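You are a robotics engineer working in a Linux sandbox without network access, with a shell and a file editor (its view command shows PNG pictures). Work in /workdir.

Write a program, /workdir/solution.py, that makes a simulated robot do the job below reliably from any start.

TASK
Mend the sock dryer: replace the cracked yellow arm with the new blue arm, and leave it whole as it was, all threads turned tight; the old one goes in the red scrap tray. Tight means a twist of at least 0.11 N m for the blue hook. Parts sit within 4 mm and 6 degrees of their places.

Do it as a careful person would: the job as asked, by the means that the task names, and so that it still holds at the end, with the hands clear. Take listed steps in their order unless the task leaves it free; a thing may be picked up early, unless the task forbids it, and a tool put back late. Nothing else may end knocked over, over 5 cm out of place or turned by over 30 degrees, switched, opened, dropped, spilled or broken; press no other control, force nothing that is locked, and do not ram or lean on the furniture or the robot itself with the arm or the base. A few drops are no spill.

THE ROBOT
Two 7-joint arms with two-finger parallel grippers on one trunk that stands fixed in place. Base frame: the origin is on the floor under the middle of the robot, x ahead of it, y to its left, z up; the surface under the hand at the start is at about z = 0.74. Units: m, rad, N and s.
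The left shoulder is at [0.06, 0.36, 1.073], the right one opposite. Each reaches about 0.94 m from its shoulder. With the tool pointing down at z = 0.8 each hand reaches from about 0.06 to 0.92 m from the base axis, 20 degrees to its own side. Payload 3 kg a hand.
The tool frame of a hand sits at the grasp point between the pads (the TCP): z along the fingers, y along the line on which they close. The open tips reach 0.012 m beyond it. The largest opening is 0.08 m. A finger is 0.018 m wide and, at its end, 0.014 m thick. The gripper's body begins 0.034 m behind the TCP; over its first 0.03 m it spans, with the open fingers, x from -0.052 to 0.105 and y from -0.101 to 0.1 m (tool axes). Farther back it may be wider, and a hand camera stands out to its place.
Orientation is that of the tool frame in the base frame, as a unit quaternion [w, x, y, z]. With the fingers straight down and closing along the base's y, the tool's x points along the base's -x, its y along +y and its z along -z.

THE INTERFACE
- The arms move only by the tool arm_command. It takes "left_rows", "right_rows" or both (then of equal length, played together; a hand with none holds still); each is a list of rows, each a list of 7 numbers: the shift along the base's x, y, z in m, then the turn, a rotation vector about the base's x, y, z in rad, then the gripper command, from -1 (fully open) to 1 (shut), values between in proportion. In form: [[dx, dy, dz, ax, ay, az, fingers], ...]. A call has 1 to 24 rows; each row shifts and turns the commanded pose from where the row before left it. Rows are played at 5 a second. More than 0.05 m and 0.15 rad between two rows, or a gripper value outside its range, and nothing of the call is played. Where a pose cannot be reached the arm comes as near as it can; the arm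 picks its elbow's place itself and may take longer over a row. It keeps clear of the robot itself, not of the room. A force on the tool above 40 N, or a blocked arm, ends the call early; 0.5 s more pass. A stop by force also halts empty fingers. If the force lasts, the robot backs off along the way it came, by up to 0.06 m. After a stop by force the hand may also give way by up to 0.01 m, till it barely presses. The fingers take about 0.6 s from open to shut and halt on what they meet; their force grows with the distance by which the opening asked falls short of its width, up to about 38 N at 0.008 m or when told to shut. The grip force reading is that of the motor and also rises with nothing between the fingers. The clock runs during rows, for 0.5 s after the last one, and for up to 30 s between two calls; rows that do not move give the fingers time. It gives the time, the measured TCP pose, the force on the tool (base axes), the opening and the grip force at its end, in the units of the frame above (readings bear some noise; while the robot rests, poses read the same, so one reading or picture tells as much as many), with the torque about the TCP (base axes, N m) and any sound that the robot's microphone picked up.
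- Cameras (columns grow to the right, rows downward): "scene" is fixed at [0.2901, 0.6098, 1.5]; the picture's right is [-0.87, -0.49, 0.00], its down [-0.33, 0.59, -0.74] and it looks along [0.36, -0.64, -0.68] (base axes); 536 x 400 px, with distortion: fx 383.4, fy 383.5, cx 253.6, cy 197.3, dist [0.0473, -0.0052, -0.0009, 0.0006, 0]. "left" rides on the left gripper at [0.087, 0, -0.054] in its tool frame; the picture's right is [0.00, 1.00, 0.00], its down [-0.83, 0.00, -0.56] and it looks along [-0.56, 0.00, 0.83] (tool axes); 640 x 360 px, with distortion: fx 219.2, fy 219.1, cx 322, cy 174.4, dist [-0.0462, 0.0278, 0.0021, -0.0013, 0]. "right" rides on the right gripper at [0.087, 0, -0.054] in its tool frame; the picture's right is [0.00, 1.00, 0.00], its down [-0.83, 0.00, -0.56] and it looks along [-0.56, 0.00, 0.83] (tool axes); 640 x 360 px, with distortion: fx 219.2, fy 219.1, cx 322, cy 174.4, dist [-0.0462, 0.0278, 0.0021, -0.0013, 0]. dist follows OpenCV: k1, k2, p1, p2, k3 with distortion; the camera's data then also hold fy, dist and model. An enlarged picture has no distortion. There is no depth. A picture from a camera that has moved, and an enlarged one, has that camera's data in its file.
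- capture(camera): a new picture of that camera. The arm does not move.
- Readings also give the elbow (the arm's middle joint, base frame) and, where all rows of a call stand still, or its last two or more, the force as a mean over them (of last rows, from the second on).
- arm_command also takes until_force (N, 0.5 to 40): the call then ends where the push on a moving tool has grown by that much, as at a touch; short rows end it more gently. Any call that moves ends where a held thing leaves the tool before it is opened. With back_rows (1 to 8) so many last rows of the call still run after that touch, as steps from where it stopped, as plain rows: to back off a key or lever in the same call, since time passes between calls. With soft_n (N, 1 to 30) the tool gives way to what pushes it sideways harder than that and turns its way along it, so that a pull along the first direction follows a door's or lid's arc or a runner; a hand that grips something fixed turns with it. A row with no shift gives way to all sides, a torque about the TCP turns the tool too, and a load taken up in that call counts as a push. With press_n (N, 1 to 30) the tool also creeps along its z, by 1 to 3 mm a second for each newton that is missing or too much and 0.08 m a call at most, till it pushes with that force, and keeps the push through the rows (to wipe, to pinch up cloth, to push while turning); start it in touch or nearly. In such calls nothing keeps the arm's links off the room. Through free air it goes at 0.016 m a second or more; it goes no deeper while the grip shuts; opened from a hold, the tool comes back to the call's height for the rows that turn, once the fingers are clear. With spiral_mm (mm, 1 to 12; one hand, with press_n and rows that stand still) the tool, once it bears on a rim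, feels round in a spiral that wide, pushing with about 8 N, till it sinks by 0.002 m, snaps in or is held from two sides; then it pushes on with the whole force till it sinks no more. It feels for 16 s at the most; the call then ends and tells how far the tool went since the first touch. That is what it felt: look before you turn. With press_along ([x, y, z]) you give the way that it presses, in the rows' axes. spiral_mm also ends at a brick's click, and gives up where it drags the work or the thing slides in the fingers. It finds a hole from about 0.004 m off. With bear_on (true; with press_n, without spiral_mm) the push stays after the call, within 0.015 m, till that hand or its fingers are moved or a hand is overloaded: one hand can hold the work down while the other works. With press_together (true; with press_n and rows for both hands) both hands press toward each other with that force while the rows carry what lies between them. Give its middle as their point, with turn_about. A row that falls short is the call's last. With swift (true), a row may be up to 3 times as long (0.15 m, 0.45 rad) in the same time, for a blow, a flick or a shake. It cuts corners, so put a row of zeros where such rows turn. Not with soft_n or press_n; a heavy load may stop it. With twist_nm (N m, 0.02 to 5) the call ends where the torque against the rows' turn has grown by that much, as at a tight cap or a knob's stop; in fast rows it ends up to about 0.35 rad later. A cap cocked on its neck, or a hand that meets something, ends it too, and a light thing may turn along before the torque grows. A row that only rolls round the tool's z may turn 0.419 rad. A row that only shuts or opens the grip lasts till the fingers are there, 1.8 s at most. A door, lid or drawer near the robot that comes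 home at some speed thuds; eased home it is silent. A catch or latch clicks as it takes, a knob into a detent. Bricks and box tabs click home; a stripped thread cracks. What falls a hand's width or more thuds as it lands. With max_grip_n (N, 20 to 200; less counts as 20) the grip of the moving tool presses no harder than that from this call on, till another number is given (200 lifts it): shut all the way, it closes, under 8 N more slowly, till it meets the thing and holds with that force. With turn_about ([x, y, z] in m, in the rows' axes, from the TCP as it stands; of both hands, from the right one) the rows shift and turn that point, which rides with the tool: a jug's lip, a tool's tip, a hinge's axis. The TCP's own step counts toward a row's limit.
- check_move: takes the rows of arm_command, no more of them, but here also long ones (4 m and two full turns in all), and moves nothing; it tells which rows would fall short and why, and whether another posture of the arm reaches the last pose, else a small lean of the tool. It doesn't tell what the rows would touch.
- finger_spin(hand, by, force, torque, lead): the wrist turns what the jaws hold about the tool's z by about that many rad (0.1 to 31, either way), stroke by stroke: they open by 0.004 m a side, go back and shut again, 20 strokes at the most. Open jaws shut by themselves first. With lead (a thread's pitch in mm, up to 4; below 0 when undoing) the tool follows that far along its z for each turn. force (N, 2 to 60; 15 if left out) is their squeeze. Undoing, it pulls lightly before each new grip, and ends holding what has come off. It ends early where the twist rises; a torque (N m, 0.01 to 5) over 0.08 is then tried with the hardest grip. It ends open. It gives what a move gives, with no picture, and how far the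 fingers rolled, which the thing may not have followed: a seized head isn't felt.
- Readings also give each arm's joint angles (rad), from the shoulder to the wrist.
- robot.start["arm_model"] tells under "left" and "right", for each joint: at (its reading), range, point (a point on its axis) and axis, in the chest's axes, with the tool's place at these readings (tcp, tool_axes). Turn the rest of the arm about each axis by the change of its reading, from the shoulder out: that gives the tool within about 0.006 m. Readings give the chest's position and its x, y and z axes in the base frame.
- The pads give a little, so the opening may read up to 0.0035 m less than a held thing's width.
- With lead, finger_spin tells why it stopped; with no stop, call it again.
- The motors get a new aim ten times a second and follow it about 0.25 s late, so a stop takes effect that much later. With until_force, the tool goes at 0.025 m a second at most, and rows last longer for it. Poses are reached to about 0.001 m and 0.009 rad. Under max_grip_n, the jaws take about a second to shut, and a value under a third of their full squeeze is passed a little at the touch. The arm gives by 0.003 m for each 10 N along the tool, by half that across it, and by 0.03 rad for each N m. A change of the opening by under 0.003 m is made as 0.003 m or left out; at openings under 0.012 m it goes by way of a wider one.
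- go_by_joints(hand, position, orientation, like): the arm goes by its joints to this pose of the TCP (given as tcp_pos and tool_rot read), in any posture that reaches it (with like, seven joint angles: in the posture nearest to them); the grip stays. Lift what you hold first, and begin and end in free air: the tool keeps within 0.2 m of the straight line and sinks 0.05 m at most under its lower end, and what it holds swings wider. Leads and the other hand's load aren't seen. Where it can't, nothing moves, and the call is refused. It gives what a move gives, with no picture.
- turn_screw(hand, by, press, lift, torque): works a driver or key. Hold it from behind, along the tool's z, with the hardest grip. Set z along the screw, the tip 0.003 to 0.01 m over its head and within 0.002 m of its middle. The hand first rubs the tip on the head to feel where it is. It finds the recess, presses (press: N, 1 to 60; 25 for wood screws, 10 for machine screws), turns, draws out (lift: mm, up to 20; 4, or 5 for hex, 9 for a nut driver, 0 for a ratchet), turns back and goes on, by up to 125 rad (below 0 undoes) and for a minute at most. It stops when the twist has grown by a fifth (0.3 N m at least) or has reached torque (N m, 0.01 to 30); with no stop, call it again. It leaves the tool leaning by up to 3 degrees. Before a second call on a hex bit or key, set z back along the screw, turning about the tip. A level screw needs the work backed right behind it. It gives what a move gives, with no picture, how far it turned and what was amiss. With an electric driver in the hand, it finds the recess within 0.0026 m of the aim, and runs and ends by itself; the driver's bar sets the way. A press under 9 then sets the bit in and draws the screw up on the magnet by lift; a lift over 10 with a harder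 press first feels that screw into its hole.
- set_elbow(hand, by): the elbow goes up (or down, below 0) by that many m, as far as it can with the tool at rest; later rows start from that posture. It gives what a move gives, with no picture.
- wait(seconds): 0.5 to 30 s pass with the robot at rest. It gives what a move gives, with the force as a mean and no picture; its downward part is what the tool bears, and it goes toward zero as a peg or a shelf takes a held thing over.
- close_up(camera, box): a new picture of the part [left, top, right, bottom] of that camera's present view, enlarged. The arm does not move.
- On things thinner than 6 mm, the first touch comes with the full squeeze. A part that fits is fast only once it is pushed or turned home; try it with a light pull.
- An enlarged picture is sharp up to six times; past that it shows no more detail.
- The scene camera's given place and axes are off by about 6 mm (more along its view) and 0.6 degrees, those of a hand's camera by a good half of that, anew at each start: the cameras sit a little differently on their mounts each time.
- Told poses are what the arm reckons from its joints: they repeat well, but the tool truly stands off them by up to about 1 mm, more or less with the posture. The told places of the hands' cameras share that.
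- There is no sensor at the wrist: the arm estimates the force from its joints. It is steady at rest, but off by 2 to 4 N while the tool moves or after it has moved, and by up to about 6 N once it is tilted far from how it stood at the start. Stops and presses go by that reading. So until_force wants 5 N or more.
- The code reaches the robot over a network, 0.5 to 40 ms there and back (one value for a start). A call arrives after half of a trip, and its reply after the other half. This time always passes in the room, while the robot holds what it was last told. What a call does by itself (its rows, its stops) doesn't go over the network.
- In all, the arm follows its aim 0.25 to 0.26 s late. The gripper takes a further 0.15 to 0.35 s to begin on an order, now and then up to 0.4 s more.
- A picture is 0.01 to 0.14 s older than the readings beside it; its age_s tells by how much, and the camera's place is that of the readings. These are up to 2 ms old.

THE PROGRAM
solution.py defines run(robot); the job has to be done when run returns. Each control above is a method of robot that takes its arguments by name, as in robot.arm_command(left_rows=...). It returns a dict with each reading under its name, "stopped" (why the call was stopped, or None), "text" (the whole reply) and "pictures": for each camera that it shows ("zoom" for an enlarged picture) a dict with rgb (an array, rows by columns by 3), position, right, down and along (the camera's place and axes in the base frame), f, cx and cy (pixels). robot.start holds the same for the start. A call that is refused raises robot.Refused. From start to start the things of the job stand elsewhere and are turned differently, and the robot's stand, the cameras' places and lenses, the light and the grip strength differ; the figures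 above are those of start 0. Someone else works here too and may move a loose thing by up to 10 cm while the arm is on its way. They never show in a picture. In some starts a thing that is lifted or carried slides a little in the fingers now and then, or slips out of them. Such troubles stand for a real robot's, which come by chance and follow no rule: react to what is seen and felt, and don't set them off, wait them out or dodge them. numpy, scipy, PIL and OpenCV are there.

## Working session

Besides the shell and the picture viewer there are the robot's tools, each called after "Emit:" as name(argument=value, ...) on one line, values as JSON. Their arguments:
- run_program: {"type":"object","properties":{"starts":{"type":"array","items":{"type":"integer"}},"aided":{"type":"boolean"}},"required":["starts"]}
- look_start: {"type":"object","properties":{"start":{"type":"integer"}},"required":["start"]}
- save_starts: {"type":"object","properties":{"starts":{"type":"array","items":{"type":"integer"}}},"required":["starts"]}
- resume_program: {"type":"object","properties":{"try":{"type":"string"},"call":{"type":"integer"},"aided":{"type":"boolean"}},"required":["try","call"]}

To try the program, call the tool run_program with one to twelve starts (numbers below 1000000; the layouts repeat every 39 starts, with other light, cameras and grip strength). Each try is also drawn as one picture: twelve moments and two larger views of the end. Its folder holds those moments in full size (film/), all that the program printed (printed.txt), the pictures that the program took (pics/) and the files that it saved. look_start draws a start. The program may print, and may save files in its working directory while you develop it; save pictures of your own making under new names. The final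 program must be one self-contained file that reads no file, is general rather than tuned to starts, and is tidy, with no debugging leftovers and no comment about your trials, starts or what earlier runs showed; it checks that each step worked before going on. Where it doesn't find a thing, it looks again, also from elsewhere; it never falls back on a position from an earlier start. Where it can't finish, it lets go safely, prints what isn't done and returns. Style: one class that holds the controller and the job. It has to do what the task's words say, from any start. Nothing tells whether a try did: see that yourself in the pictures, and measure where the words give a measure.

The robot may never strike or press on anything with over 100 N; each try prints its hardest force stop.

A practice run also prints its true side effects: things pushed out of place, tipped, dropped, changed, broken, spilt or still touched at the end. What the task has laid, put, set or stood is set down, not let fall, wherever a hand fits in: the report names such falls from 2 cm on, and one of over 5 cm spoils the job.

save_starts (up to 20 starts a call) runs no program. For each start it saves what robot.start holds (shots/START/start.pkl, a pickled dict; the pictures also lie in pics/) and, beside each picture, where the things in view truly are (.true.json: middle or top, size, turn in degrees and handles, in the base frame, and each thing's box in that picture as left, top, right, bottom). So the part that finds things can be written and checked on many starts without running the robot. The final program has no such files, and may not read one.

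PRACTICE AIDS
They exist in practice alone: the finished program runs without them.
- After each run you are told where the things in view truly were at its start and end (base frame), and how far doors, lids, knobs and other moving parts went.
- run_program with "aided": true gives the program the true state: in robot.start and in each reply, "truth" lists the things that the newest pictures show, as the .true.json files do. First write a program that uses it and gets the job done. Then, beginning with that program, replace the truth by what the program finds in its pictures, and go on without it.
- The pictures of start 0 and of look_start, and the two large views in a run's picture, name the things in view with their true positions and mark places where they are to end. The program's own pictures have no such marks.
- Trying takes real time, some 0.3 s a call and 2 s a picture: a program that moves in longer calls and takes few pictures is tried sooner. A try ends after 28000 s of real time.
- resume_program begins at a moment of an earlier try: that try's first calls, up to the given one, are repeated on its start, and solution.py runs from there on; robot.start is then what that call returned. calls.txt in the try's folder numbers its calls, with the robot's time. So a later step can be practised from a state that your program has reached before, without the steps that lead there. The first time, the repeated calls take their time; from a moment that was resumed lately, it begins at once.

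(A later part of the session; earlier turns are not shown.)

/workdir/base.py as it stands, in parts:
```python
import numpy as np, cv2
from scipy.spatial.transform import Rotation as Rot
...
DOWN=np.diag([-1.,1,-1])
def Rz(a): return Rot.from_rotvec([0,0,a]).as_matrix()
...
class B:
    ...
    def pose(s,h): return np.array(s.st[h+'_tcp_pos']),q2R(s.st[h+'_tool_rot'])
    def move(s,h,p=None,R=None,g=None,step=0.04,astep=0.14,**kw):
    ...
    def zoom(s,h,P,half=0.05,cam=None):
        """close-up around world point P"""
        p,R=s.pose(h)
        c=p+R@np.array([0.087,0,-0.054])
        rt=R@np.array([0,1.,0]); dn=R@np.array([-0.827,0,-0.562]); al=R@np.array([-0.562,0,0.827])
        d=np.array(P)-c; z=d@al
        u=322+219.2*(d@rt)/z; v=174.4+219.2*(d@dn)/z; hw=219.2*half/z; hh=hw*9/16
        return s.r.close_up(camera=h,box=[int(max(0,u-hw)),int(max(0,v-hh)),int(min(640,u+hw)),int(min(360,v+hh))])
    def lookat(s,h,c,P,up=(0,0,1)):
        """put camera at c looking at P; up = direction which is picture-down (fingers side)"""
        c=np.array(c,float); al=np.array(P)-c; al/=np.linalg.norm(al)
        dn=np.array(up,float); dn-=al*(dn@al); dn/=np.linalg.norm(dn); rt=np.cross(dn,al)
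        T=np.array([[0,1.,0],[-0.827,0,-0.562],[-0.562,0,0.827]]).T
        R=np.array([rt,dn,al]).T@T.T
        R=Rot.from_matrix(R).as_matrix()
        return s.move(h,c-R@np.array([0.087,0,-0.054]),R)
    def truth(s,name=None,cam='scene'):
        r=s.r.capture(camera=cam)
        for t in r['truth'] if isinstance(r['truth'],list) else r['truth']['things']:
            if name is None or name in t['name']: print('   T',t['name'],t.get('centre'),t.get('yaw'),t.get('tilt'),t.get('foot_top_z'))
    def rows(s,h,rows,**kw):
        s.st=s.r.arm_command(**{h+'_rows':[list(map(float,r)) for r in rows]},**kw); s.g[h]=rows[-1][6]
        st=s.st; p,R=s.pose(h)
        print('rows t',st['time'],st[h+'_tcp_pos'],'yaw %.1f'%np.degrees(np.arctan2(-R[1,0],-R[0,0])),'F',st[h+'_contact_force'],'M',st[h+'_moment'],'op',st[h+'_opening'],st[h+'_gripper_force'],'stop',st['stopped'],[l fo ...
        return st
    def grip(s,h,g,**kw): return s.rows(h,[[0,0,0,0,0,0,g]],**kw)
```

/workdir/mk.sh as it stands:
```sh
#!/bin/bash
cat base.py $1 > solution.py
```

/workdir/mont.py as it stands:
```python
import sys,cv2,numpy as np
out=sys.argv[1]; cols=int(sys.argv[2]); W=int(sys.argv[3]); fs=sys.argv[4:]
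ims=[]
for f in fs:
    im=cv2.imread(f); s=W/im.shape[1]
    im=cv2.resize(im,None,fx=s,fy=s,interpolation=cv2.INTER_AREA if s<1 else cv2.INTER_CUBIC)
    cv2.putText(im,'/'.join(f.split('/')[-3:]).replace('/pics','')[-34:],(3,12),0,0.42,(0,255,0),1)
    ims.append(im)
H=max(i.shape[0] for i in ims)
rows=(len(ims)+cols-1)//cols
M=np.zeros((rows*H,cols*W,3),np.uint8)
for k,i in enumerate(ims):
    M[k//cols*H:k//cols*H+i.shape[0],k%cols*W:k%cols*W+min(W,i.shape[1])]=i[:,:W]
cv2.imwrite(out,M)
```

```bash
cd /workdir; cut -c1-175 runs/006_start0/printed.txt | head -60; P=runs/006_start0/pics; python3 mont.py m.png 2 640 $(ls $P/*.png | tail -n +4 | head -4) $(ls $P/*.png | tail -2)
```

```text
move left [0.3 0.6 1.1] -> [0.2999, 0.601, 1.0995] F [1.5, -0.1, -2.1] M [-0.2, 0.03, -0.02] op 0.0801
move right [ 0.68 -0.05  1.  ] -> [0.6799, -0.0497, 0.9994] F [-0.4, 0.8, 0.4] M [0.07, -0.12, 0.08] op 0.04
time: 6.5
left_tcp_pos: [0.3, 0.6006, 1.0999]
left_tool_rot: [0.0, 0.0, 1.0, 0.0]
left_contact_force: [1.2, 0.3, -2.8]
left_moment: [-0.21, 0.16, -0.04]
left_opening: 0.0801
left_gripper_force: 0.1
left_joint angles: [-0.197, -0.784, -0.499, 2.613, -0.363, 1.267, -0.454]
left_elbow: [-0.116, 0.365, 1.348]
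right_tcp_pos: [0.6799, -0.0497, 0.9994]
right_tool_rot: [0.0, 0.708, 0.706, -0.001]
right_contact_force: [-0.4, 0.8, 0.4]
right_moment: [0.07, -0.12, 0.08]
right_opening: 0.04
right_gripper_force: 0.0
right_joint angles: [0.405, 0.511, 0.072, 1.534, -0.04, 1.1, 2.061]
right_elbow: [0.266, -0.2651, 1.308]
right joints allow a turn about the tool's z of: [0.0, -6.109]
chest position: [-0.0002, -0.0002, 1.073]
chest axes: [[1.0, 0.0, 0.0001], [0.0, 1.0, 0.0001], [-0.0001, -0.0001, 1.0]]
move right [ 0.68  -0.05   0.917] -> [0.6795, -0.0494, 0.9171] F [1.6, -0.2, 0.3] M [0.19, 0.18, -0.02] op 0.04
rows t 9.6 [0.68, -0.0494, 0.917] yaw -90.0 F [4.2, 0.7, 1.1] M [0.05, 0.16, 0.06] op 0.007 38.1 stop None ["right joints allow a turn about the tool's z of: [0.349, -6.109]"]
   T blue hook [0.68, -0.05, 0.882] -90.0 0 [0.839, 0.924]
rows t 11.0 [0.68, -0.0494, 0.917] yaw -84.1 F [0.4, 0.1, 1.8] M [0.14, 0.04, 0.04] op 0.007 38.1 stop None ["right joints allow a turn about the tool's z of: [0.175, -6.109]"
rows t 12.3 [0.6799, -0.0494, 0.917] yaw -78.4 F [2.5, 0.8, -1.5] M [-0.08, 0.22, 0.05] op 0.007 38.1 stop None ["right joints allow a turn about the tool's z of: [0.349, -5.9
rows t 13.6 [0.6799, -0.0494, 0.917] yaw -72.6 F [0.2, 0.0, 0.3] M [0.03, 0.11, -0.01] op 0.007 38.3 stop None ["right joints allow a turn about the tool's z of: [0.349, -5.93
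rows t 15.0 [0.6798, -0.0495, 0.917] yaw -66.8 F [2.7, 0.2, -0.3] M [0.01, 0.27, 0.11] op 0.007 38.1 stop None ["right joints allow a turn about the tool's z of: [0.524, -5.76
rows t 16.3 [0.6798, -0.0495, 0.9171] yaw -55.5 F [1.0, -0.5, -0.4] M [0.18, 0.13, 0.06] op 0.007 38.2 stop None ["right joints allow a turn about the tool's z of: [0.698, -5.
rows t 17.6 [0.6797, -0.0496, 0.9171] yaw -44.2 F [1.7, -0.7, -0.2] M [0.24, 0.25, 0.07] op 0.007 37.7 stop None ["right joints allow a turn about the tool's z of: [0.873, -5.
rows t 18.9 [0.6796, -0.0497, 0.9172] yaw -32.7 F [1.2, -1.3, -0.7] M [0.18, 0.2, 0.04] op 0.007 38.1 stop None ["right joints allow a turn about the tool's z of: [1.047, -5.2
rows t 20.3 [0.6796, -0.0497, 0.9172] yaw -20.9 F [1.2, 0.2, -1.3] M [-0.01, 0.15, 0.04] op 0.007 38.1 stop None ["right joints allow a turn about the tool's z of: [1.222, -4.
   T blue hook [0.68, -0.05, 0.882] -21.0 0 [0.839, 0.924]
rows t 21.6 [0.6795, -0.0501, 0.9176] yaw 6.8 F [1.2, -0.4, -0.5] M [0.1, 0.12, 0.05] op 0.007 38.1 stop None ["right joints allow a turn about the tool's z of: [1.745, -4.538
rows t 23.0 [0.6795, -0.0504, 0.9177] yaw 34.9 F [0.6, 0.4, 2.7] M [-0.1, 0.16, -0.02] op 0.007 38.2 stop None ["right joints allow a turn about the tool's z of: [2.269, -4.01
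rows t 24.3 [0.6797, -0.0505, 0.9178] yaw 62.2 F [3.4, -2.8, 1.1] M [0.14, 0.26, 0.0] op 0.007 38.0 stop None ["right joints allow a turn about the tool's z of: [2.793, -3.491
rows t 25.6 [0.68, -0.0506, 0.9179] yaw 90.4 F [4.5, -0.8, 2.5] M [-0.07, 0.46, 0.1] op 0.007 37.7 stop None ["right joints allow a turn about the tool's z of: [3.491, -2.967]
   T blue hook [0.68, -0.05, 0.882] 90.0 0 [0.84, 0.925]
rows t 26.8 [0.6794, -0.0497, 0.9163] yaw 90.5 F [1.9, 1.0, -0.3] M [0.04, 0.09, 0.11] op 0.04 0.1 stop None ["right joints allow a turn about the tool's z of: [3.491, -2.967]
move right [ 0.6794 -0.0497  0.9463] -> [0.6797, -0.0503, 0.9465] F [0.8, 1.5, -0.7] M [-0.06, 0.16, -0.07] op 0.04
rows t 29.6 [0.6795, -0.0507, 0.9468] yaw -90.2 F [0.7, -0.3, 0.0] M [0.13, 0.12, 0.05] op 0.04 0.0 stop None ["right joints allow a turn about the tool's z of: [0.0, -6.109]"
move right [ 0.68   -0.05    0.9176] -> [0.6802, -0.0492, 0.9178] F [0.8, 0.9, 0.3] M [-0.04, 0.02, -0.01] op 0.04
rows t 32.4 [0.6797, -0.0494, 0.9178] yaw -89.7 F [-0.9, 0.9, 0.8] M [-0.03, 0.02, 0.01] op 0.007 37.6 stop None ["right joints allow a turn about the tool's z of: [0.0, -6.10
rows t 34.2 [0.6794, -0.0501, 0.918] yaw 0.6 F [-0.5, -2.7, -0.2] M [0.28, 0.35, -0.02] op 0.007 37.8 stop None ["right joints allow a turn about the tool's z of: [1.571, -4.5
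rows t 35.9 [0.6801, -0.0507, 0.9187] yaw 90.8 F [-2.9, -3.8, 0.5] M [0.12, 0.19, -0.11] op 0.007 38.3 stop None ["right joints allow a turn about the tool's z of: [3.142, -2.
   T blue hook [0.68, -0.05, 0.883] -89.0 0 [0.84, 0.925]
rows t 37.5 [0.6801, -0.0507, 0.9187] yaw 91.0 F [1.0, 0.3, -1.3] M [0.1, 0.2, -0.12] op 0.04 0.1 stop None ["right joints allow a turn about the tool's z of: [3.142, -2.967]"
move right [ 0.6801 -0.0507  0.9487] -> [0.6799, -0.0494, 0.9474] F [1.2, 1.8, 0.9] M [-0.1, 0.16, 0.01] op 0.04
rows t 40.3 [0.6802, -0.0498, 0.9482] yaw -90.2 F [0.9, 0.7, 1.3] M [0.1, 0.23, -0.05] op 0.04 0.0 stop None ["right joints allow a turn about the tool's z of: [0.0, -6.109]"]
move right [ 0.68   -0.05    0.9182] -> [0.6796, -0.0493, 0.9193] F [-0.3, 0.2, 0.7] M [0.04, 0.01, -0.05] op 0.04
rows t 42.8 [0.68, -0.0493, 0.9178] yaw -89.5 F [1.1, -0.4, 0.0] M [0.06, 0.04, 0.04] op 0.007 37.2 stop None ["right joints allow a turn about the tool's z of: [0.0, -6.109]"
rows t 44.5 [0.6791, -0.05, 0.9181] yaw 0.8 F [-2.5, -4.3, 0.7] M [0.35, 0.04, 0.0] op 0.007 38.0 stop None ["right joints allow a turn about the tool's z of: [1.571, -4.538]"
rows t 46.2 [0.6799, -0.0508, 0.9184] yaw 90.9 F [-1.8, -3.1, 0.2] M [-0.07, 0.12, 0.07] op 0.007 37.7 stop None ["right joints allow a turn about the tool's z of: [3.142, -2.
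   T blue hook [0.68, -0.05, 0.883] 91.0 0 [0.841, 0.926]
rows t 47.8 [0.68, -0.0508, 0.9184] yaw 91.1 F [0.4, 1.2, -0.8] M [-0.07, 0.08, 0.07] op 0.04 0.1 stop None ["right joints allow a turn about the tool's z of: [3.142, -2.967]"
move right [ 0.68   -0.0508  0.9484] -> [0.6799, -0.0492, 0.9482] F [1.1, -0.1, -0.1] M [0.1, 0.16, 0.01] op 0.04
rows t 50.7 [0.6799, -0.05, 0.9475] yaw -89.9 F [1.2, 0.2, -2.5] M [0.07, 0.09, 0.01] op 0.04 0.1 stop None ["right joints allow a turn about the tool's z of: [0.0, -6.109]"]
move right [ 0.68   -0.05    0.9188] -> [0.6799, -0.0488, 0.9192] F [2.6, -0.2, -2.0] M [0.11, 0.23, 0.08] op 0.04
rows t 53.3 [0.6798, -0.049, 0.9191] yaw -89.7 F [2.5, 0.0, -2.3] M [0.12, 0.2, 0.06] op 0.007 38.3 stop None ["right joints allow a turn about the tool's z of: [0.0, -6.109]"
```

View /workdir/m.png

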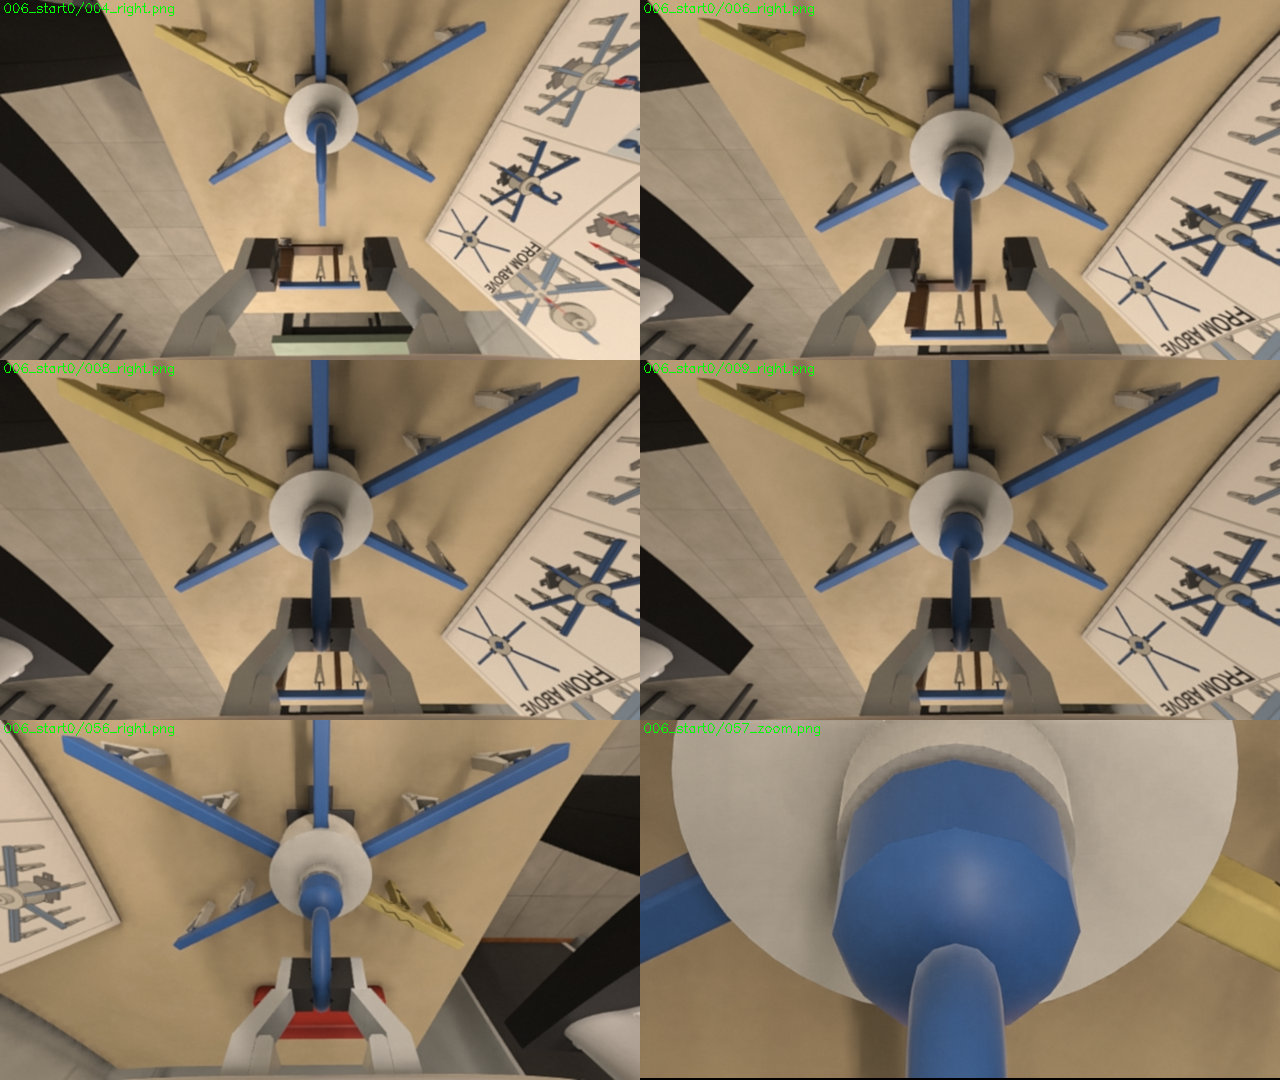

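```bash
cd /workdir; python3 - <<'E'
s=open('base.py').read()
s=s.replace("""[l for l in st['text'].split('\\n') if not l.startswith(('left_','right_','time','chest'))])""","""[l for l in st['text'].split('\\n') if not l.startswith(('left_','right_','time','chest','right joints','left joints'))])""")
s=s.replace("import numpy as np, cv2","import numpy as np, cv2, builtins\n_L=open('log.txt','w')\ndef print(*a): builtins.print(*a,file=_L,flush=True)")
s+='''
    def fine(s,h,p,R,n=3):
        s.move(h,p,R)
        for i in range(n):
            if np.abs(s.pose(h)[0]-p).max()<0.0003: break
            s.move(h,p,R)
'''
open('base.py','w').write(s)
E
cat > e4.py <<'E'
def run(robot):
    b=B(robot); h='right'
    b.move('left',[0.3,0.6,1.1],DOWN)
    H=np.array([0.68,-0.05,0.])
    R=Rz(-np.pi/2)@DOWN
    b.move(h,H+[0,0,1.0],R,g=0)
    for k in range(20):
        b.fine(h,H+[0,0,0.917+0.000625*k],R)
        b.rows(h,[[0,0,0,0,0,0,1]]*4)
        b.rows(h,[[0,0,0.000625/8,0,0,np.pi/8,1]]*8)
        b.truth('hook',h)
        z0=b.pose(h)[0][2]
        if k>4:
            b.rows(h,[[0,0,0.001,0,0,0,1]]*2+[[0,0,0,0,0,0,1]]*2)
            z1=b.pose(h)[0][2]
            b.rows(h,[[0,0,-0.001,0,0,0,1]]*2)
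            if z1-z0>0.0013: break
        b.grip(h,0)
        b.move(h,b.pose(h)[0]+[0,0,0.02])
        b.rows(h,[[0,0,0,0,0,-np.pi/8,0]]*8)
    print('k',k)
    b.rows(h,[[0,0,0.005,0,0,0,1]]*8)
    b.truth('hook',h)
    b.zoom(h,H+[0,0,0.85],0.06)
E
./mk.sh e4.py
```

```text
(no output)
```

Emit:
run_program(starts=[0], aided=true)

```text
start 0: the program ran to its end; ended at 94 s after 80 calls; force stops 0; side effects: dryer hook is still touched; picture: runs/007_start0/film.png
truly, at the start (base frame, m): blue arm middle [0.68, -0.145, 0.785], turned -90.0 degrees; blue arm middle [0.762, -0.097, 0.785], turned -30.0 degrees; blue arm middle [0.762, -0.003, 0.785], turned 30.0 degrees; blue arm middle [0.68, 0.044, 0.785], turned 90.0 degrees; blue arm middle [0.673, -0.38, 0.797], turned 0.0 degrees; blue arm middle [0.598, -0.097, 0.785], turned -150.0 degrees; hub lid middle [0.68, -0.05, 0.83], turned -90.0 degrees; blue hook middle [0.68, -0.05, 0.882], turned -90.0 degrees; cracked yellow arm middle [0.598, -0.003, 0.785], turned 150.0 degrees; scrap tray top [0.68, 0.29, 0.744], turned -90.0 degrees; red scrap tray middle [0.68, 0.29, 0.755], turned -90.0 degrees
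truly, at the end (base frame, m): blue arm middle [0.68, -0.145, 0.784], turned -90.0 degrees; blue arm middle [0.762, -0.097, 0.784], turned -30.0 degrees; blue arm middle [0.762, -0.003, 0.784], turned 30.0 degrees; blue arm middle [0.68, 0.044, 0.784], turned 90.0 degrees; blue arm middle [0.673, -0.38, 0.797], turned 0.0 degrees; blue arm middle [0.598, -0.097, 0.784], turned -150.0 degrees; hub lid middle [0.68, -0.05, 0.83], turned -90.0 degrees; blue hook middle [0.68, -0.05, 0.927], turned -90.0 degrees; cracked yellow arm middle [0.598, -0.003, 0.784], turned 150.0 degrees; scrap tray top [0.68, 0.29, 0.744], turned -90.0 degrees; leaflet middle [1.025, -0.155, 0.873], turned -97.0 degrees; red scrap tray middle [0.68, 0.29, 0.755], turned -90.0 degrees
```

```bash
cd /workdir; ls runs/007_start0; grep -v '^move' runs/007_start0/log.txt | cut -c1-150 | tail -32; P=runs/007_start0/pics; python3 mont.py m.png 2 640 $(ls $P/*.png | tail -2)
```

```text
calls.txt
film
film.png
log.txt
pics
printed.txt
solution.py
rows t 41.9 [0.6801, -0.0492, 0.919] yaw -89.7 F [3.0, -0.8, 0.1] M [0.19, -0.01, -0.14] op 0.007 37.6 stop None []
rows t 44.2 [0.6801, -0.0508, 0.9196] yaw 90.6 F [1.9, -2.5, 0.0] M [-0.17, 0.09, 0.06] op 0.007 38.0 stop None []
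   T blue hook [0.68, -0.05, 0.884] -89.0 0 [0.841, 0.927]
rows t 45.4 [0.6796, -0.0498, 0.9197] yaw 90.2 F [1.4, -0.2, -1.2] M [0.19, 0.14, -0.1] op 0.04 0.1 stop None []
rows t 48.2 [0.6797, -0.0499, 0.9404] yaw -90.2 F [1.5, 0.5, 0.2] M [0.09, 0.15, -0.06] op 0.04 0.1 stop None []
rows t 51.7 [0.6798, -0.0499, 0.9195] yaw -89.9 F [0.3, 0.0, -0.1] M [0.12, 0.11, 0.01] op 0.007 38.0 stop None []
rows t 53.9 [0.6802, -0.0503, 0.9204] yaw 90.3 F [0.0, 0.1, -1.0] M [0.25, 0.13, -0.03] op 0.007 37.9 stop None []
   T blue hook [0.68, -0.05, 0.885] 90.0 0 [0.842, 0.927]
rows t 55.0 [0.6802, -0.0502, 0.9204] yaw 90.3 F [0.4, -0.5, -1.2] M [0.27, 0.15, -0.04] op 0.04 0.1 stop None []
rows t 57.9 [0.6793, -0.0501, 0.941] yaw -89.9 F [0.9, -0.3, 0.9] M [0.11, 0.08, 0.02] op 0.04 0.0 stop None []
rows t 62.5 [0.68, -0.051, 0.9193] yaw -90.3 F [0.6, 0.4, 0.0] M [0.02, 0.1, 0.04] op 0.007 38.4 stop None []
rows t 64.6 [0.6799, -0.0493, 0.9199] yaw 89.8 F [0.6, 1.8, -0.9] M [0.18, 0.03, -0.01] op 0.007 37.6 stop None []
   T blue hook [0.68, -0.05, 0.885] -90.0 0 [0.843, 0.928]
rows t 66.0 [0.6799, -0.0493, 0.9199] yaw 89.8 F [1.2, 2.5, -4.4] M [0.2, -0.05, -0.01] op 0.007 37.9 stop None []
rows t 66.9 [0.6799, -0.0493, 0.9199] yaw 89.8 F [0.8, 2.2, -1.0] M [0.19, -0.03, -0.01] op 0.007 38.0 stop None []
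rows t 68.1 [0.6804, -0.0503, 0.9197] yaw 89.8 F [0.4, -0.7, -0.5] M [0.15, -0.02, 0.0] op 0.04 0.0 stop None []
rows t 70.9 [0.6802, -0.0501, 0.9404] yaw -90.6 F [3.4, -1.1, -0.2] M [0.26, 0.27, -0.04] op 0.04 0.1 stop None []
rows t 74.3 [0.68, -0.0502, 0.9207] yaw -90.0 F [-0.1, 1.0, 0.3] M [0.04, 0.18, -0.06] op 0.007 38.1 stop None []
rows t 76.4 [0.6801, -0.0499, 0.9217] yaw 90.2 F [-0.7, 2.2, -2.8] M [-0.01, 0.02, -0.01] op 0.007 37.8 stop None []
   T blue hook [0.68, -0.05, 0.886] 90.0 0 [0.843, 0.929]
rows t 77.8 [0.68, -0.0499, 0.9217] yaw 90.3 F [5.1, 6.1, -7.9] M [0.1, -0.03, -0.05] op 0.007 37.7 stop None []
rows t 78.7 [0.68, -0.05, 0.9217] yaw 90.2 F [3.2, 4.5, -2.6] M [0.02, 0.07, -0.06] op 0.007 37.6 stop None []
rows t 80.2 [0.6801, -0.0499, 0.9217] yaw 90.2 F [1.0, 0.2, -2.5] M [0.06, 0.05, -0.06] op 0.04 0.0 stop None []
rows t 83.2 [0.6799, -0.0504, 0.9412] yaw -90.3 F [0.7, 0.2, -0.5] M [0.05, -0.03, 0.06] op 0.04 0.0 stop None []
rows t 87.4 [0.6801, -0.0499, 0.9216] yaw -90.2 F [0.7, -2.6, -1.9] M [0.34, 0.04, -0.08] op 0.007 37.8 stop None []
rows t 89.5 [0.6801, -0.0498, 0.9224] yaw 90.5 F [-0.5, -1.3, 0.4] M [0.32, -0.08, -0.1] op 0.007 37.6 stop None []
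   T blue hook [0.68, -0.05, 0.887] -90.0 0 [0.844, 0.929]
rows t 90.8 [0.68, -0.0497, 0.9241] yaw 90.3 F [0.7, 0.3, 0.2] M [0.08, 0.06, -0.06] op 0.007 38.2 stop None []
rows t 91.8 [0.6802, -0.05, 0.9226] yaw 90.3 F [1.0, -0.6, 0.2] M [0.22, 0.07, -0.08] op 0.007 38.3 stop None []
k 7
rows t 93.9 [0.6798, -0.0496, 0.9626] yaw 90.3 F [2.7, 0.9, -1.8] M [-0.03, 0.24, -0.18] op 0.007 38.2 stop None []
   T blue hook [0.68, -0.05, 0.927] -90.0 0 [0.884, 0.97]
```

View /workdir/m.png

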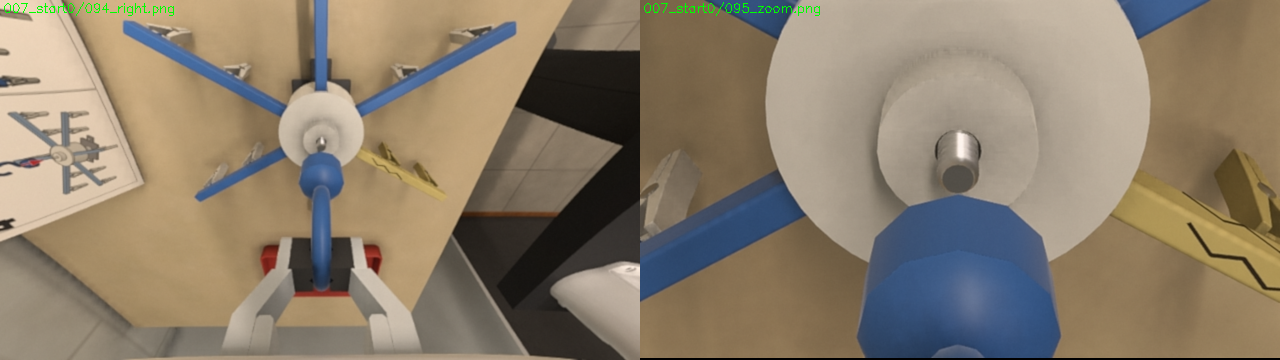

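```bash
cd /workdir; tail -4 runs/007_start0/calls.txt; cat > e5.py <<'E'
def run(robot):
    b=B(robot); h='right'; b.g[h]=1
    H=np.array([0.68,-0.05,0.])
    R=Rz(np.pi/2)@DOWN
    b.move(h,H+[0,0,1.0],R)
    P=np.array([0.56,-0.27,0.])
    b.move(h,P+[0,0,1.0],DOWN)
    b.move(h,P+[0,0,0.83],DOWN)
    b.rows(h,[[0,0,-0.002,0,0,0,1]]*10,until_force=5)
    b.zoom(h,P+[0,0,0.76],0.06)
    b.grip(h,0); b.move(h,P+[0,0,0.95]); b.truth('hook',h)
    b.move(h,H+[0,0,0.95],DOWN,g=0.3)
    b.zoom(h,H+[0,0,0.84],0.06)
    b.fine(h,H+[0,0,0.841],DOWN)
    robot.capture(camera=h)
    b.rows(h,[[0,0,0,0,0,0,1]]*4)
    b.zoom(h,H+[0,0,0.83],0.08)
    b.rows(h,[[0,0,0.004,0,0,0,1]]*10)
    b.move(h,H+[0,0,0.95])
    b.zoom(h,H+[0,0,0.82],0.06)
    b.truth('lid',h)
    P=np.array([0.70,-0.29,0.])
    b.move(h,P+[0,0,0.95],Rz(np.pi/2)@DOWN)
    b.move(h,P+[0,0,0.77])
    b.rows(h,[[0,0,-0.002,0,0,0,1]]*10,until_force=5)
    b.grip(h,0.3); b.move(h,P+[0,0,0.95]); b.truth('lid',h)
    b.move(h,H+[0,0,0.95],DOWN)
    b.zoom(h,H+[0,0,0.82],0.06)
    u=np.array([np.cos(np.radians(150)),np.sin(np.radians(150)),0])
    R=Rz(np.radians(-30))@DOWN
    G=H+u*0.09
    b.move(h,G+[0,0,0.9],R,g=0.3)
    b.fine(h,G+[0,0,0.815],R)
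    robot.capture(camera=h)
    b.rows(h,[[0,0,0,0,0,0,1]]*4)
    robot.capture(camera=h)
    b.truth('yellow',h)
    for i in range(5): b.rows(h,[[0,0,0.002,0,0,0,1]]*4)
    b.truth('yellow',h)
    b.move(h,G+[0,0,0.9])
    b.truth('yellow',h)
E
./mk.sh e5.py
```

```text
77 91.8 s arm_command
78 93.9 s arm_command
79 93.9 s capture
80 94.0 s close_up
```

Emit:
resume_program(try="007_start0", call=78, aided=true)

```text
start 0: the program ran to its end; ended at 134 s after 44 calls; force stops 7, the hardest at 99 N; side effects: dryer arm old is still touched; picture: runs/008_start0/film.png
truly, at the start (base frame, m): blue arm middle [0.68, -0.145, 0.785], turned -90.0 degrees; blue arm middle [0.762, -0.097, 0.785], turned -30.0 degrees; blue arm middle [0.762, -0.003, 0.785], turned 30.0 degrees; blue arm middle [0.68, 0.044, 0.785], turned 90.0 degrees; blue arm middle [0.673, -0.38, 0.797], turned 0.0 degrees; blue arm middle [0.598, -0.097, 0.785], turned -150.0 degrees; hub lid middle [0.68, -0.05, 0.83], turned -90.0 degrees; blue hook middle [0.68, -0.05, 0.882], turned -90.0 degrees; cracked yellow arm middle [0.598, -0.003, 0.785], turned 150.0 degrees; scrap tray top [0.68, 0.29, 0.744], turned -90.0 degrees; red scrap tray middle [0.68, 0.29, 0.755], turned -90.0 degrees
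truly, at the end (base frame, m): blue arm middle [0.68, -0.145, 0.784], turned -90.0 degrees; blue arm middle [0.762, -0.097, 0.784], turned -30.0 degrees; blue arm middle [0.762, -0.003, 0.784], turned 30.0 degrees; blue arm middle [0.68, 0.044, 0.784], turned 90.0 degrees; blue arm middle [0.673, -0.38, 0.797], turned 0.0 degrees; blue arm middle [0.598, -0.097, 0.784], turned -150.0 degrees; hub lid middle [0.734, -0.079, 0.829], turned -79.0 degrees; blue hook middle [0.56, -0.269, 0.783], turned -180.0 degrees; cracked yellow arm middle [0.598, -0.003, 0.869], turned 150.0 degrees; scrap tray top [0.68, 0.29, 0.744], turned -90.0 degrees; red scrap tray middle [0.68, 0.29, 0.755], turned -90.0 degrees; leaflet middle [1.025, -0.155, 0.873], turned -97.0 degrees
```

```bash
cd /workdir; cut -c1-210 runs/008_start0/log.txt; P=runs/008_start0/pics; ls $P/*.png | xargs -n1 basename | tr '\n' ' '; python3 mont.py m.png 3 560 $(ls $P/*.png | grep -v 000_)
```

```text
move right [ 0.68 -0.05  1.  ] -> [0.6799, -0.05, 0.9995] F [0.6, -0.1, -0.7] M [0.06, 0.08, 0.06] op 0.007
move right [ 0.56 -0.27  1.  ] -> [0.5597, -0.2702, 0.9992] F [1.8, 1.3, -1.8] M [0.0, 0.19, 0.1] op 0.007
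move right [ 0.56 -0.27  0.83] -> [0.5602, -0.2695, 0.8304] F [1.3, -0.6, 2.1] M [0.16, 0.04, 0.07] op 0.007
rows t 101.6 [0.5604, -0.2696, 0.818] yaw 0.1 F [-1.0, -2.5, 1.9] M [0.3, 0.02, 0.11] op 0.007 37.8 stop stopped in row 9 (right hand): the force on the tool changed by as much as was asked; the commanded pose 
rows t 102.8 [0.5604, -0.2696, 0.818] yaw 0.1 F [-0.1, -2.4, -1.4] M [0.33, -0.09, 0.12] op 0.04 0.0 stop None []
move right [ 0.56 -0.27  0.95] -> [0.5597, -0.2705, 0.9505] F [1.4, -0.6, -1.7] M [0.07, 0.17, -0.09] op 0.04
   T blue hook [0.56, -0.269, 0.783] -180.0 0 [0.74, 0.825]
move right [ 0.68 -0.05  0.95] -> [0.6806, -0.0495, 0.9486] F [0.1, 1.6, 0.9] M [-0.1, -0.13, -0.01] op 0.028
STOP stopped in row 3 (right hand): the force on the tool passed its limit at 99 N (the readings are from after the stop); the commanded pose is now the measured one
move right [ 0.68  -0.05   0.841] -> [0.6802, -0.0499, 0.8521] F [-2.0, -1.4, 2.7] M [0.16, -0.09, 0.06] op 0.028
move right [ 0.68  -0.05   0.841] -> [0.6802, -0.05, 0.8519] F [-9.6, -4.8, 20.7] M [0.1, -0.01, 0.06] op 0.028
STOP stopped in row 1 (right hand): the force on the tool passed its limit at 49 N (the readings are from after the stop); the commanded pose is now the measured one
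move right [ 0.68  -0.05   0.841] -> [0.6815, -0.0498, 0.852] F [-1.4, -1.2, 4.9] M [0.1, -0.06, 0.08] op 0.028
move right [ 0.68  -0.05   0.841] -> [0.6814, -0.0499, 0.8518] F [-4.3, -3.6, 23.9] M [-0.04, 0.06, 0.13] op 0.028
rows t 111.8 [0.6815, -0.0501, 0.8521] yaw -0.2 F [-1.3, -3.4, 23.2] M [0.17, 0.24, 0.16] op 0.0073 38.5 stop None ['stops so far: 2, the hardest at 99 N']
rows t 114.2 [0.6816, -0.0501, 0.8521] yaw -0.1 F [5.9, 3.1, -0.7] M [0.15, 0.16, 0.11] op 0.0073 38.9 stop stopped in row 10 (right hand): the force on the tool passed its limit at 46 N (the readings are from 
STOP stopped in row 2 (right hand): the force on the tool passed its limit at 51 N (the readings are from after the stop); the commanded pose is now the measured one
move right [ 0.68 -0.05  0.95] -> [0.6815, -0.0501, 0.8521] F [6.8, 3.9, -1.6] M [0.09, 0.06, 0.1] op 0.0073
   T hub lid [0.681, -0.05, 0.83] -89.0 0 [0.821, 0.839]
STOP stopped in row 2 (right hand): the force on the tool passed its limit at 47 N (the readings are from after the stop); the commanded pose is now the measured one
move right [ 0.7  -0.29  0.95] -> [0.6816, -0.05, 0.8522] F [4.6, 3.3, -0.7] M [-0.07, 0.15, -0.02] op 0.0073
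STOP stopped in row 2 (right hand): the force on the tool passed its limit at 49 N (the readings are from after the stop); the commanded pose is now the measured one
move right [ 0.7  -0.29  0.77] -> [0.6816, -0.05, 0.8522] F [1.5, 2.0, -0.2] M [-0.14, 0.11, -0.07] op 0.0073
rows t 118.1 [0.6816, -0.05, 0.8522] yaw 4.4 F [0.3, 0.3, -0.5] M [-0.02, 0.02, -0.01] op 0.0073 37.9 stop stopped in row 3 (right hand): the force on the tool changed by as much as was asked; the commanded pos
rows t 119.2 [0.6812, -0.0515, 0.8524] yaw 4.4 F [0.5, 0.3, 1.6] M [-0.02, 0.19, -0.07] op 0.0286 0.0 stop None ['stops so far: 6, the hardest at 99 N']
STOP stopped in row 2 (right hand): the force on the tool passed its limit at 42 N (the readings are from after the stop); the commanded pose is now the measured one
move right [ 0.7  -0.29  0.95] -> [0.6804, -0.0608, 0.8565] F [0.6, 4.2, -3.3] M [0.09, 0.07, -0.02] op 0.0291
   T hub lid [0.68, -0.051, 0.83] -86.0 0 [0.821, 0.839]
move right [ 0.68 -0.05  0.95] -> [0.6806, -0.0518, 0.9501] F [1.0, 0.3, 0.6] M [0.07, 0.12, 0.03] op 0.0277
move right [ 0.6021 -0.005   0.9   ] -> [0.6022, -0.0053, 0.9001] F [0.2, -0.4, 0.0] M [0.2, 0.06, -0.02] op 0.0277
move right [ 0.6021 -0.005   0.815 ] -> [0.6024, -0.0045, 0.8154] F [1.3, -0.3, -0.2] M [0.12, 0.13, -0.05] op 0.0277
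move right [ 0.6021 -0.005   0.815 ] -> [0.6019, -0.0051, 0.8147] F [0.5, 0.7, 0.0] M [-0.03, 0.21, 0.01] op 0.0277
rows t 126.4 [0.602, -0.0051, 0.8151] yaw -30.0 F [0.8, 0.6, 1.6] M [0.09, 0.1, 0.02] op 0.0095 37.7 stop None ['stops so far: 7, the hardest at 99 N']
   T cracked yellow arm [0.598, -0.003, 0.785] 150.0 2 [0.748, 0.821]
rows t 127.8 [0.6019, -0.0052, 0.8224] yaw -29.9 F [1.4, -0.3, -0.9] M [0.14, 0.24, -0.17] op 0.0095 38.2 stop None ['stops so far: 7, the hardest at 99 N']
rows t 129.1 [0.6018, -0.0052, 0.8305] yaw -29.9 F [-0.7, -0.6, -4.8] M [0.08, -0.1, -0.29] op 0.0095 37.9 stop None ['stops so far: 7, the hardest at 99 N']
rows t 130.5 [0.6015, -0.0049, 0.8388] yaw -29.9 F [1.7, -1.4, -1.1] M [0.19, 0.24, -0.22] op 0.0095 37.8 stop None ['stops so far: 7, the hardest at 99 N']
rows t 131.8 [0.6013, -0.0049, 0.8463] yaw -29.9 F [0.4, -0.3, -1.6] M [0.01, 0.1, -0.29] op 0.0095 38.0 stop None ['stops so far: 7, the hardest at 99 N']
rows t 133.1 [0.6015, -0.0046, 0.8554] yaw -29.9 F [1.4, -1.6, -2.0] M [0.19, 0.1, -0.17] op 0.0095 37.8 stop None ['stops so far: 7, the hardest at 99 N']
   T cracked yellow arm [0.598, -0.002, 0.825] 150.0 2 [0.788, 0.862]
move right [ 0.6021 -0.005   0.9   ] -> [0.6019, -0.0057, 0.8992] F [1.3, -0.7, 0.3] M [0.29, 0.02, -0.06] op 0.0095
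   T cracked yellow arm [0.598, -0.003, 0.869] 150.0 2 [0.833, 0.906]
101_zoom.png 104_right.png 106_zoom.png 112_right.png 114_zoom.png 118_zoom.png 119_right.png 125_right.png 128_zoom.png 132_right.png 134_right.png 135_right.png 142_right.png 144_right.png 
```

View /workdir/m.png

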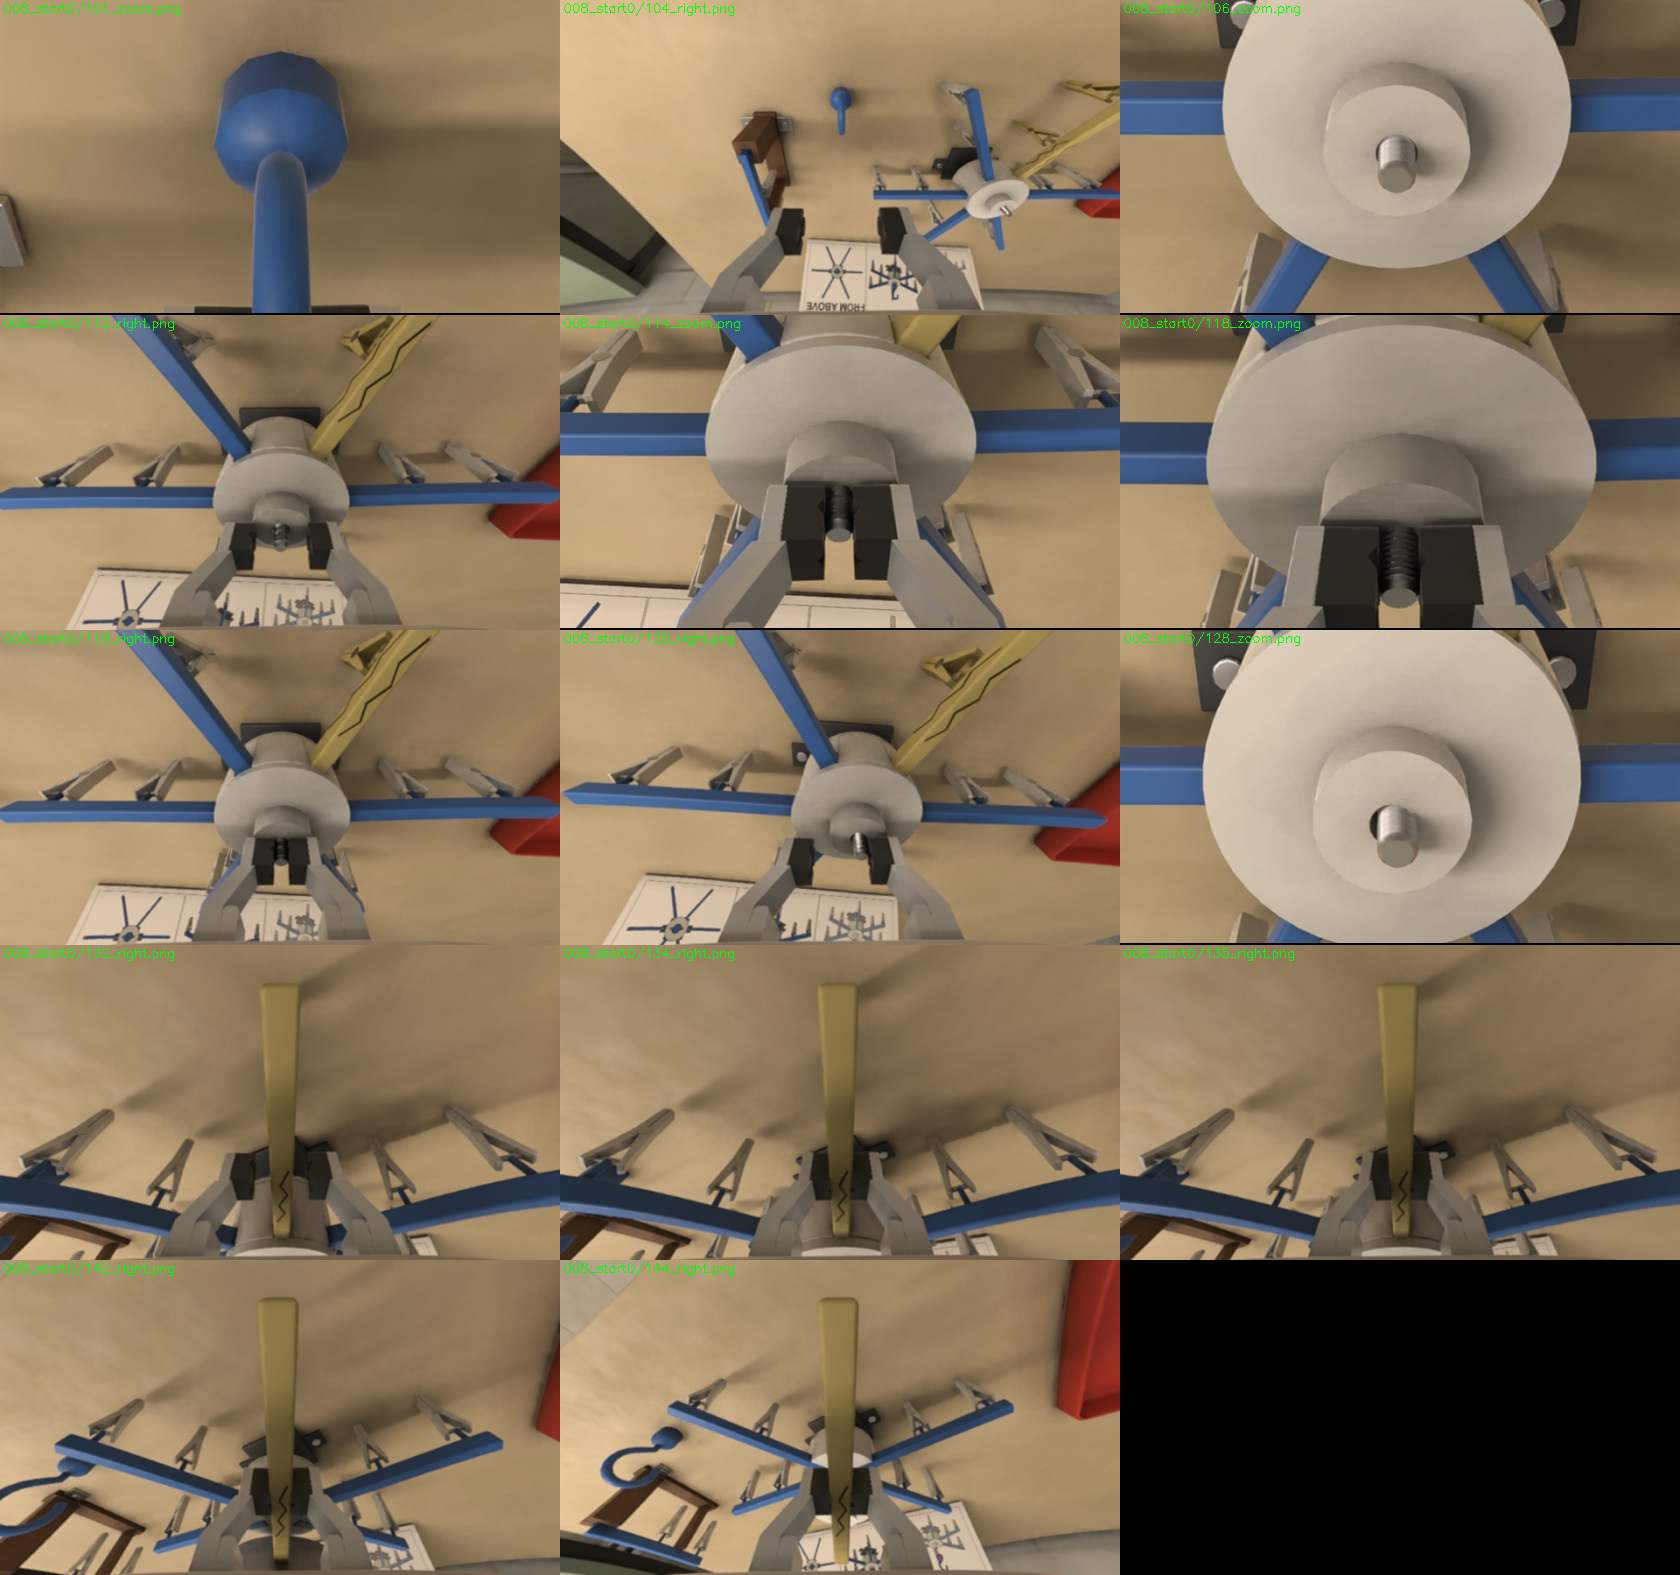

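```bash
cd /workdir; cat > e5.py <<'E'
def run(robot):
    b=B(robot); h='right'; b.g[h]=1
    H=np.array([0.68,-0.05,0.])
    R=Rz(np.pi/2)@DOWN
    b.move(h,H+[0,0,1.0],R)
    P=np.array([0.53,-0.27,0.])
    b.move(h,P+[0,0,1.0],DOWN)
    b.move(h,P+[0,0,0.83],DOWN)
    b.rows(h,[[0,0,-0.002,0,0,0,1]]*10,until_force=5)
    b.grip(h,0); b.move(h,P+[0,0,0.95]); b.truth('hook',h)
    b.move(h,H+[0,0,0.95],DOWN,g=-0.3)
    b.move(h,H+[0,0,0.87],DOWN)
    b.move(h,H+[0,0,0.841],DOWN,until_force=8)
    b.fine(h,H+[0,0,0.841],DOWN)
    robot.capture(camera=h)
    b.rows(h,[[0,0,0,0,0,0,1]]*4)
    b.zoom(h,H+[0,0,0.83],0.08)
    b.rows(h,[[0,0,0.004,0,0,0,1]]*10)
    b.move(h,H+[0,0,0.95])
    robot.capture(camera=h)
    b.truth('lid',h)
    P=np.array([0.80,-0.27,0.])
    b.move(h,P+[0,0,0.95],Rz(np.pi/2)@DOWN)
    b.move(h,P+[0,0,0.86])
    robot.capture(camera=h)
    b.move(h,P+[0,0,0.78],until_force=8)
    b.rows(h,[[0,0,-0.002,0,0,0,1]]*15,until_force=5)
    b.grip(h,-0.3); b.move(h,P+[0,0,0.95]); b.truth('lid',h)
    b.move(h,H+[0,0,0.92],DOWN)
    b.zoom(h,H+[0,0,0.82],0.06)
    u=np.array([np.cos(np.radians(150)),np.sin(np.radians(150)),0])
    R=Rz(np.radians(-30))@DOWN
    G=H+u*0.09
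    b.move(h,G+[0,0,0.9],R,g=0.3)
    b.move(h,G+[0,0,0.815],R,until_force=8)
    b.fine(h,G+[0,0,0.815],R)
    b.rows(h,[[0,0,0,0,0,0,1]]*4)
    robot.capture(camera=h)
    b.truth('yellow',h)
    for i in range(5): b.rows(h,[[0,0,0.002,0,0,0,1]]*4)
    b.truth('yellow',h)
    b.move(h,G+[0,0,0.9])
    b.truth('yellow',h)
    b.move(h,[0.6,-0.12,1.0],Rz(0)@DOWN)
    l='left'
    b.move(l,[0.6,0.3,1.05],Rz(-np.pi/2)@DOWN)
    b.lookat(l,[0.62,0.08,1.0],[0.62,-0.12,0.975])
    robot.capture(camera=l)
    b.zoom(l,[0.61,-0.12,0.975],0.1)
    b.zoom(l,[0.66,-0.12,0.985],0.04)
    b.zoom(l,H+[0,0,0.82],0.05)
    b.truth('yellow',l)
    b.move(h,[0.6,-0.35,1.0])
    b.move(l,[0.6,0.2,1.05],Rz(-np.pi/6)@DOWN)
    b.lookat(l,H+u*0.02+[0,0,0.96],H+u*0.04+[0,0,0.82],up=-u)
    robot.capture(camera=l)
    b.zoom(l,H+u*0.02+[0,0,0.82],0.05)
    b.move(l,H+u*0.03+[0,0,0.97],Rz(-np.pi/6)@DOWN)
    b.move(l,H+u*0.03+[0,0,0.88],Rz(-np.pi/6)@DOWN)
    b.zoom(l,H+u*0.02+[0,0,0.82],0.05)
E
./mk.sh e5.py
```

```text
(no output)
```

Emit:
resume_program(try="007_start0", call=78, aided=true)

```text
start 0: the program crashed; ended at 159 s after 55 calls; force stops 0; side effects: dryer arm old is still touched; picture: runs/009_start0/film.png
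truly, at the start (base frame, m): blue arm middle [0.68, -0.145, 0.785], turned -90.0 degrees; blue arm middle [0.762, -0.097, 0.785], turned -30.0 degrees; blue arm middle [0.762, -0.003, 0.785], turned 30.0 degrees; blue arm middle [0.68, 0.044, 0.785], turned 90.0 degrees; blue arm middle [0.673, -0.38, 0.797], turned 0.0 degrees; blue arm middle [0.598, -0.097, 0.785], turned -150.0 degrees; hub lid middle [0.68, -0.05, 0.83], turned -90.0 degrees; blue hook middle [0.68, -0.05, 0.882], turned -90.0 degrees; cracked yellow arm middle [0.598, -0.003, 0.785], turned 150.0 degrees; scrap tray top [0.68, 0.29, 0.744], turned -90.0 degrees; red scrap tray middle [0.68, 0.29, 0.755], turned -90.0 degrees
truly, at the end (base frame, m): blue arm middle [0.68, -0.145, 0.784], turned -90.0 degrees; blue arm middle [0.762, -0.097, 0.784], turned -30.0 degrees; blue arm middle [0.762, -0.003, 0.784], turned 30.0 degrees; blue arm middle [0.68, 0.044, 0.784], turned 90.0 degrees; blue arm middle [0.673, -0.38, 0.797], turned 0.0 degrees; blue arm middle [0.598, -0.097, 0.784], turned -150.0 degrees; hub lid middle [0.799, -0.271, 0.749], turned 1.0 degrees; blue hook middle [0.53, -0.27, 0.783], turned 180.0 degrees; cracked yellow arm middle [0.595, -0.12, 0.969], turned 180.0 degrees; scrap tray top [0.68, 0.29, 0.744], turned -90.0 degrees; red scrap tray middle [0.68, 0.29, 0.755], turned -90.0 degrees
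Traceback (most recent call last):
  File "solution.py", line 108, in run
    b.zoom(l,H+[0,0,0.82],0.05)
    ~~~~~~^^^^^^^^^^^^^^^^^^^^^
  File "solution.py", line 33, in zoom
    return s.r.close_up(camera=h,box=[int(max(0,u-hw)),int(max(0,v-hh)),int(min(640,u+hw)),int(min(360,v+hh))])
           ~~~~~~~~~~~~^^^^^^^^^^^^^^^^^^^^^^^^^^^^^^^^^^^^^^^^^^^^^^^^^^^^^^^^^^^^^^^^^^^^^^^^^^^^^^^^^^^^^^^^
Refused: -19 is not a number from 0 to 360
```

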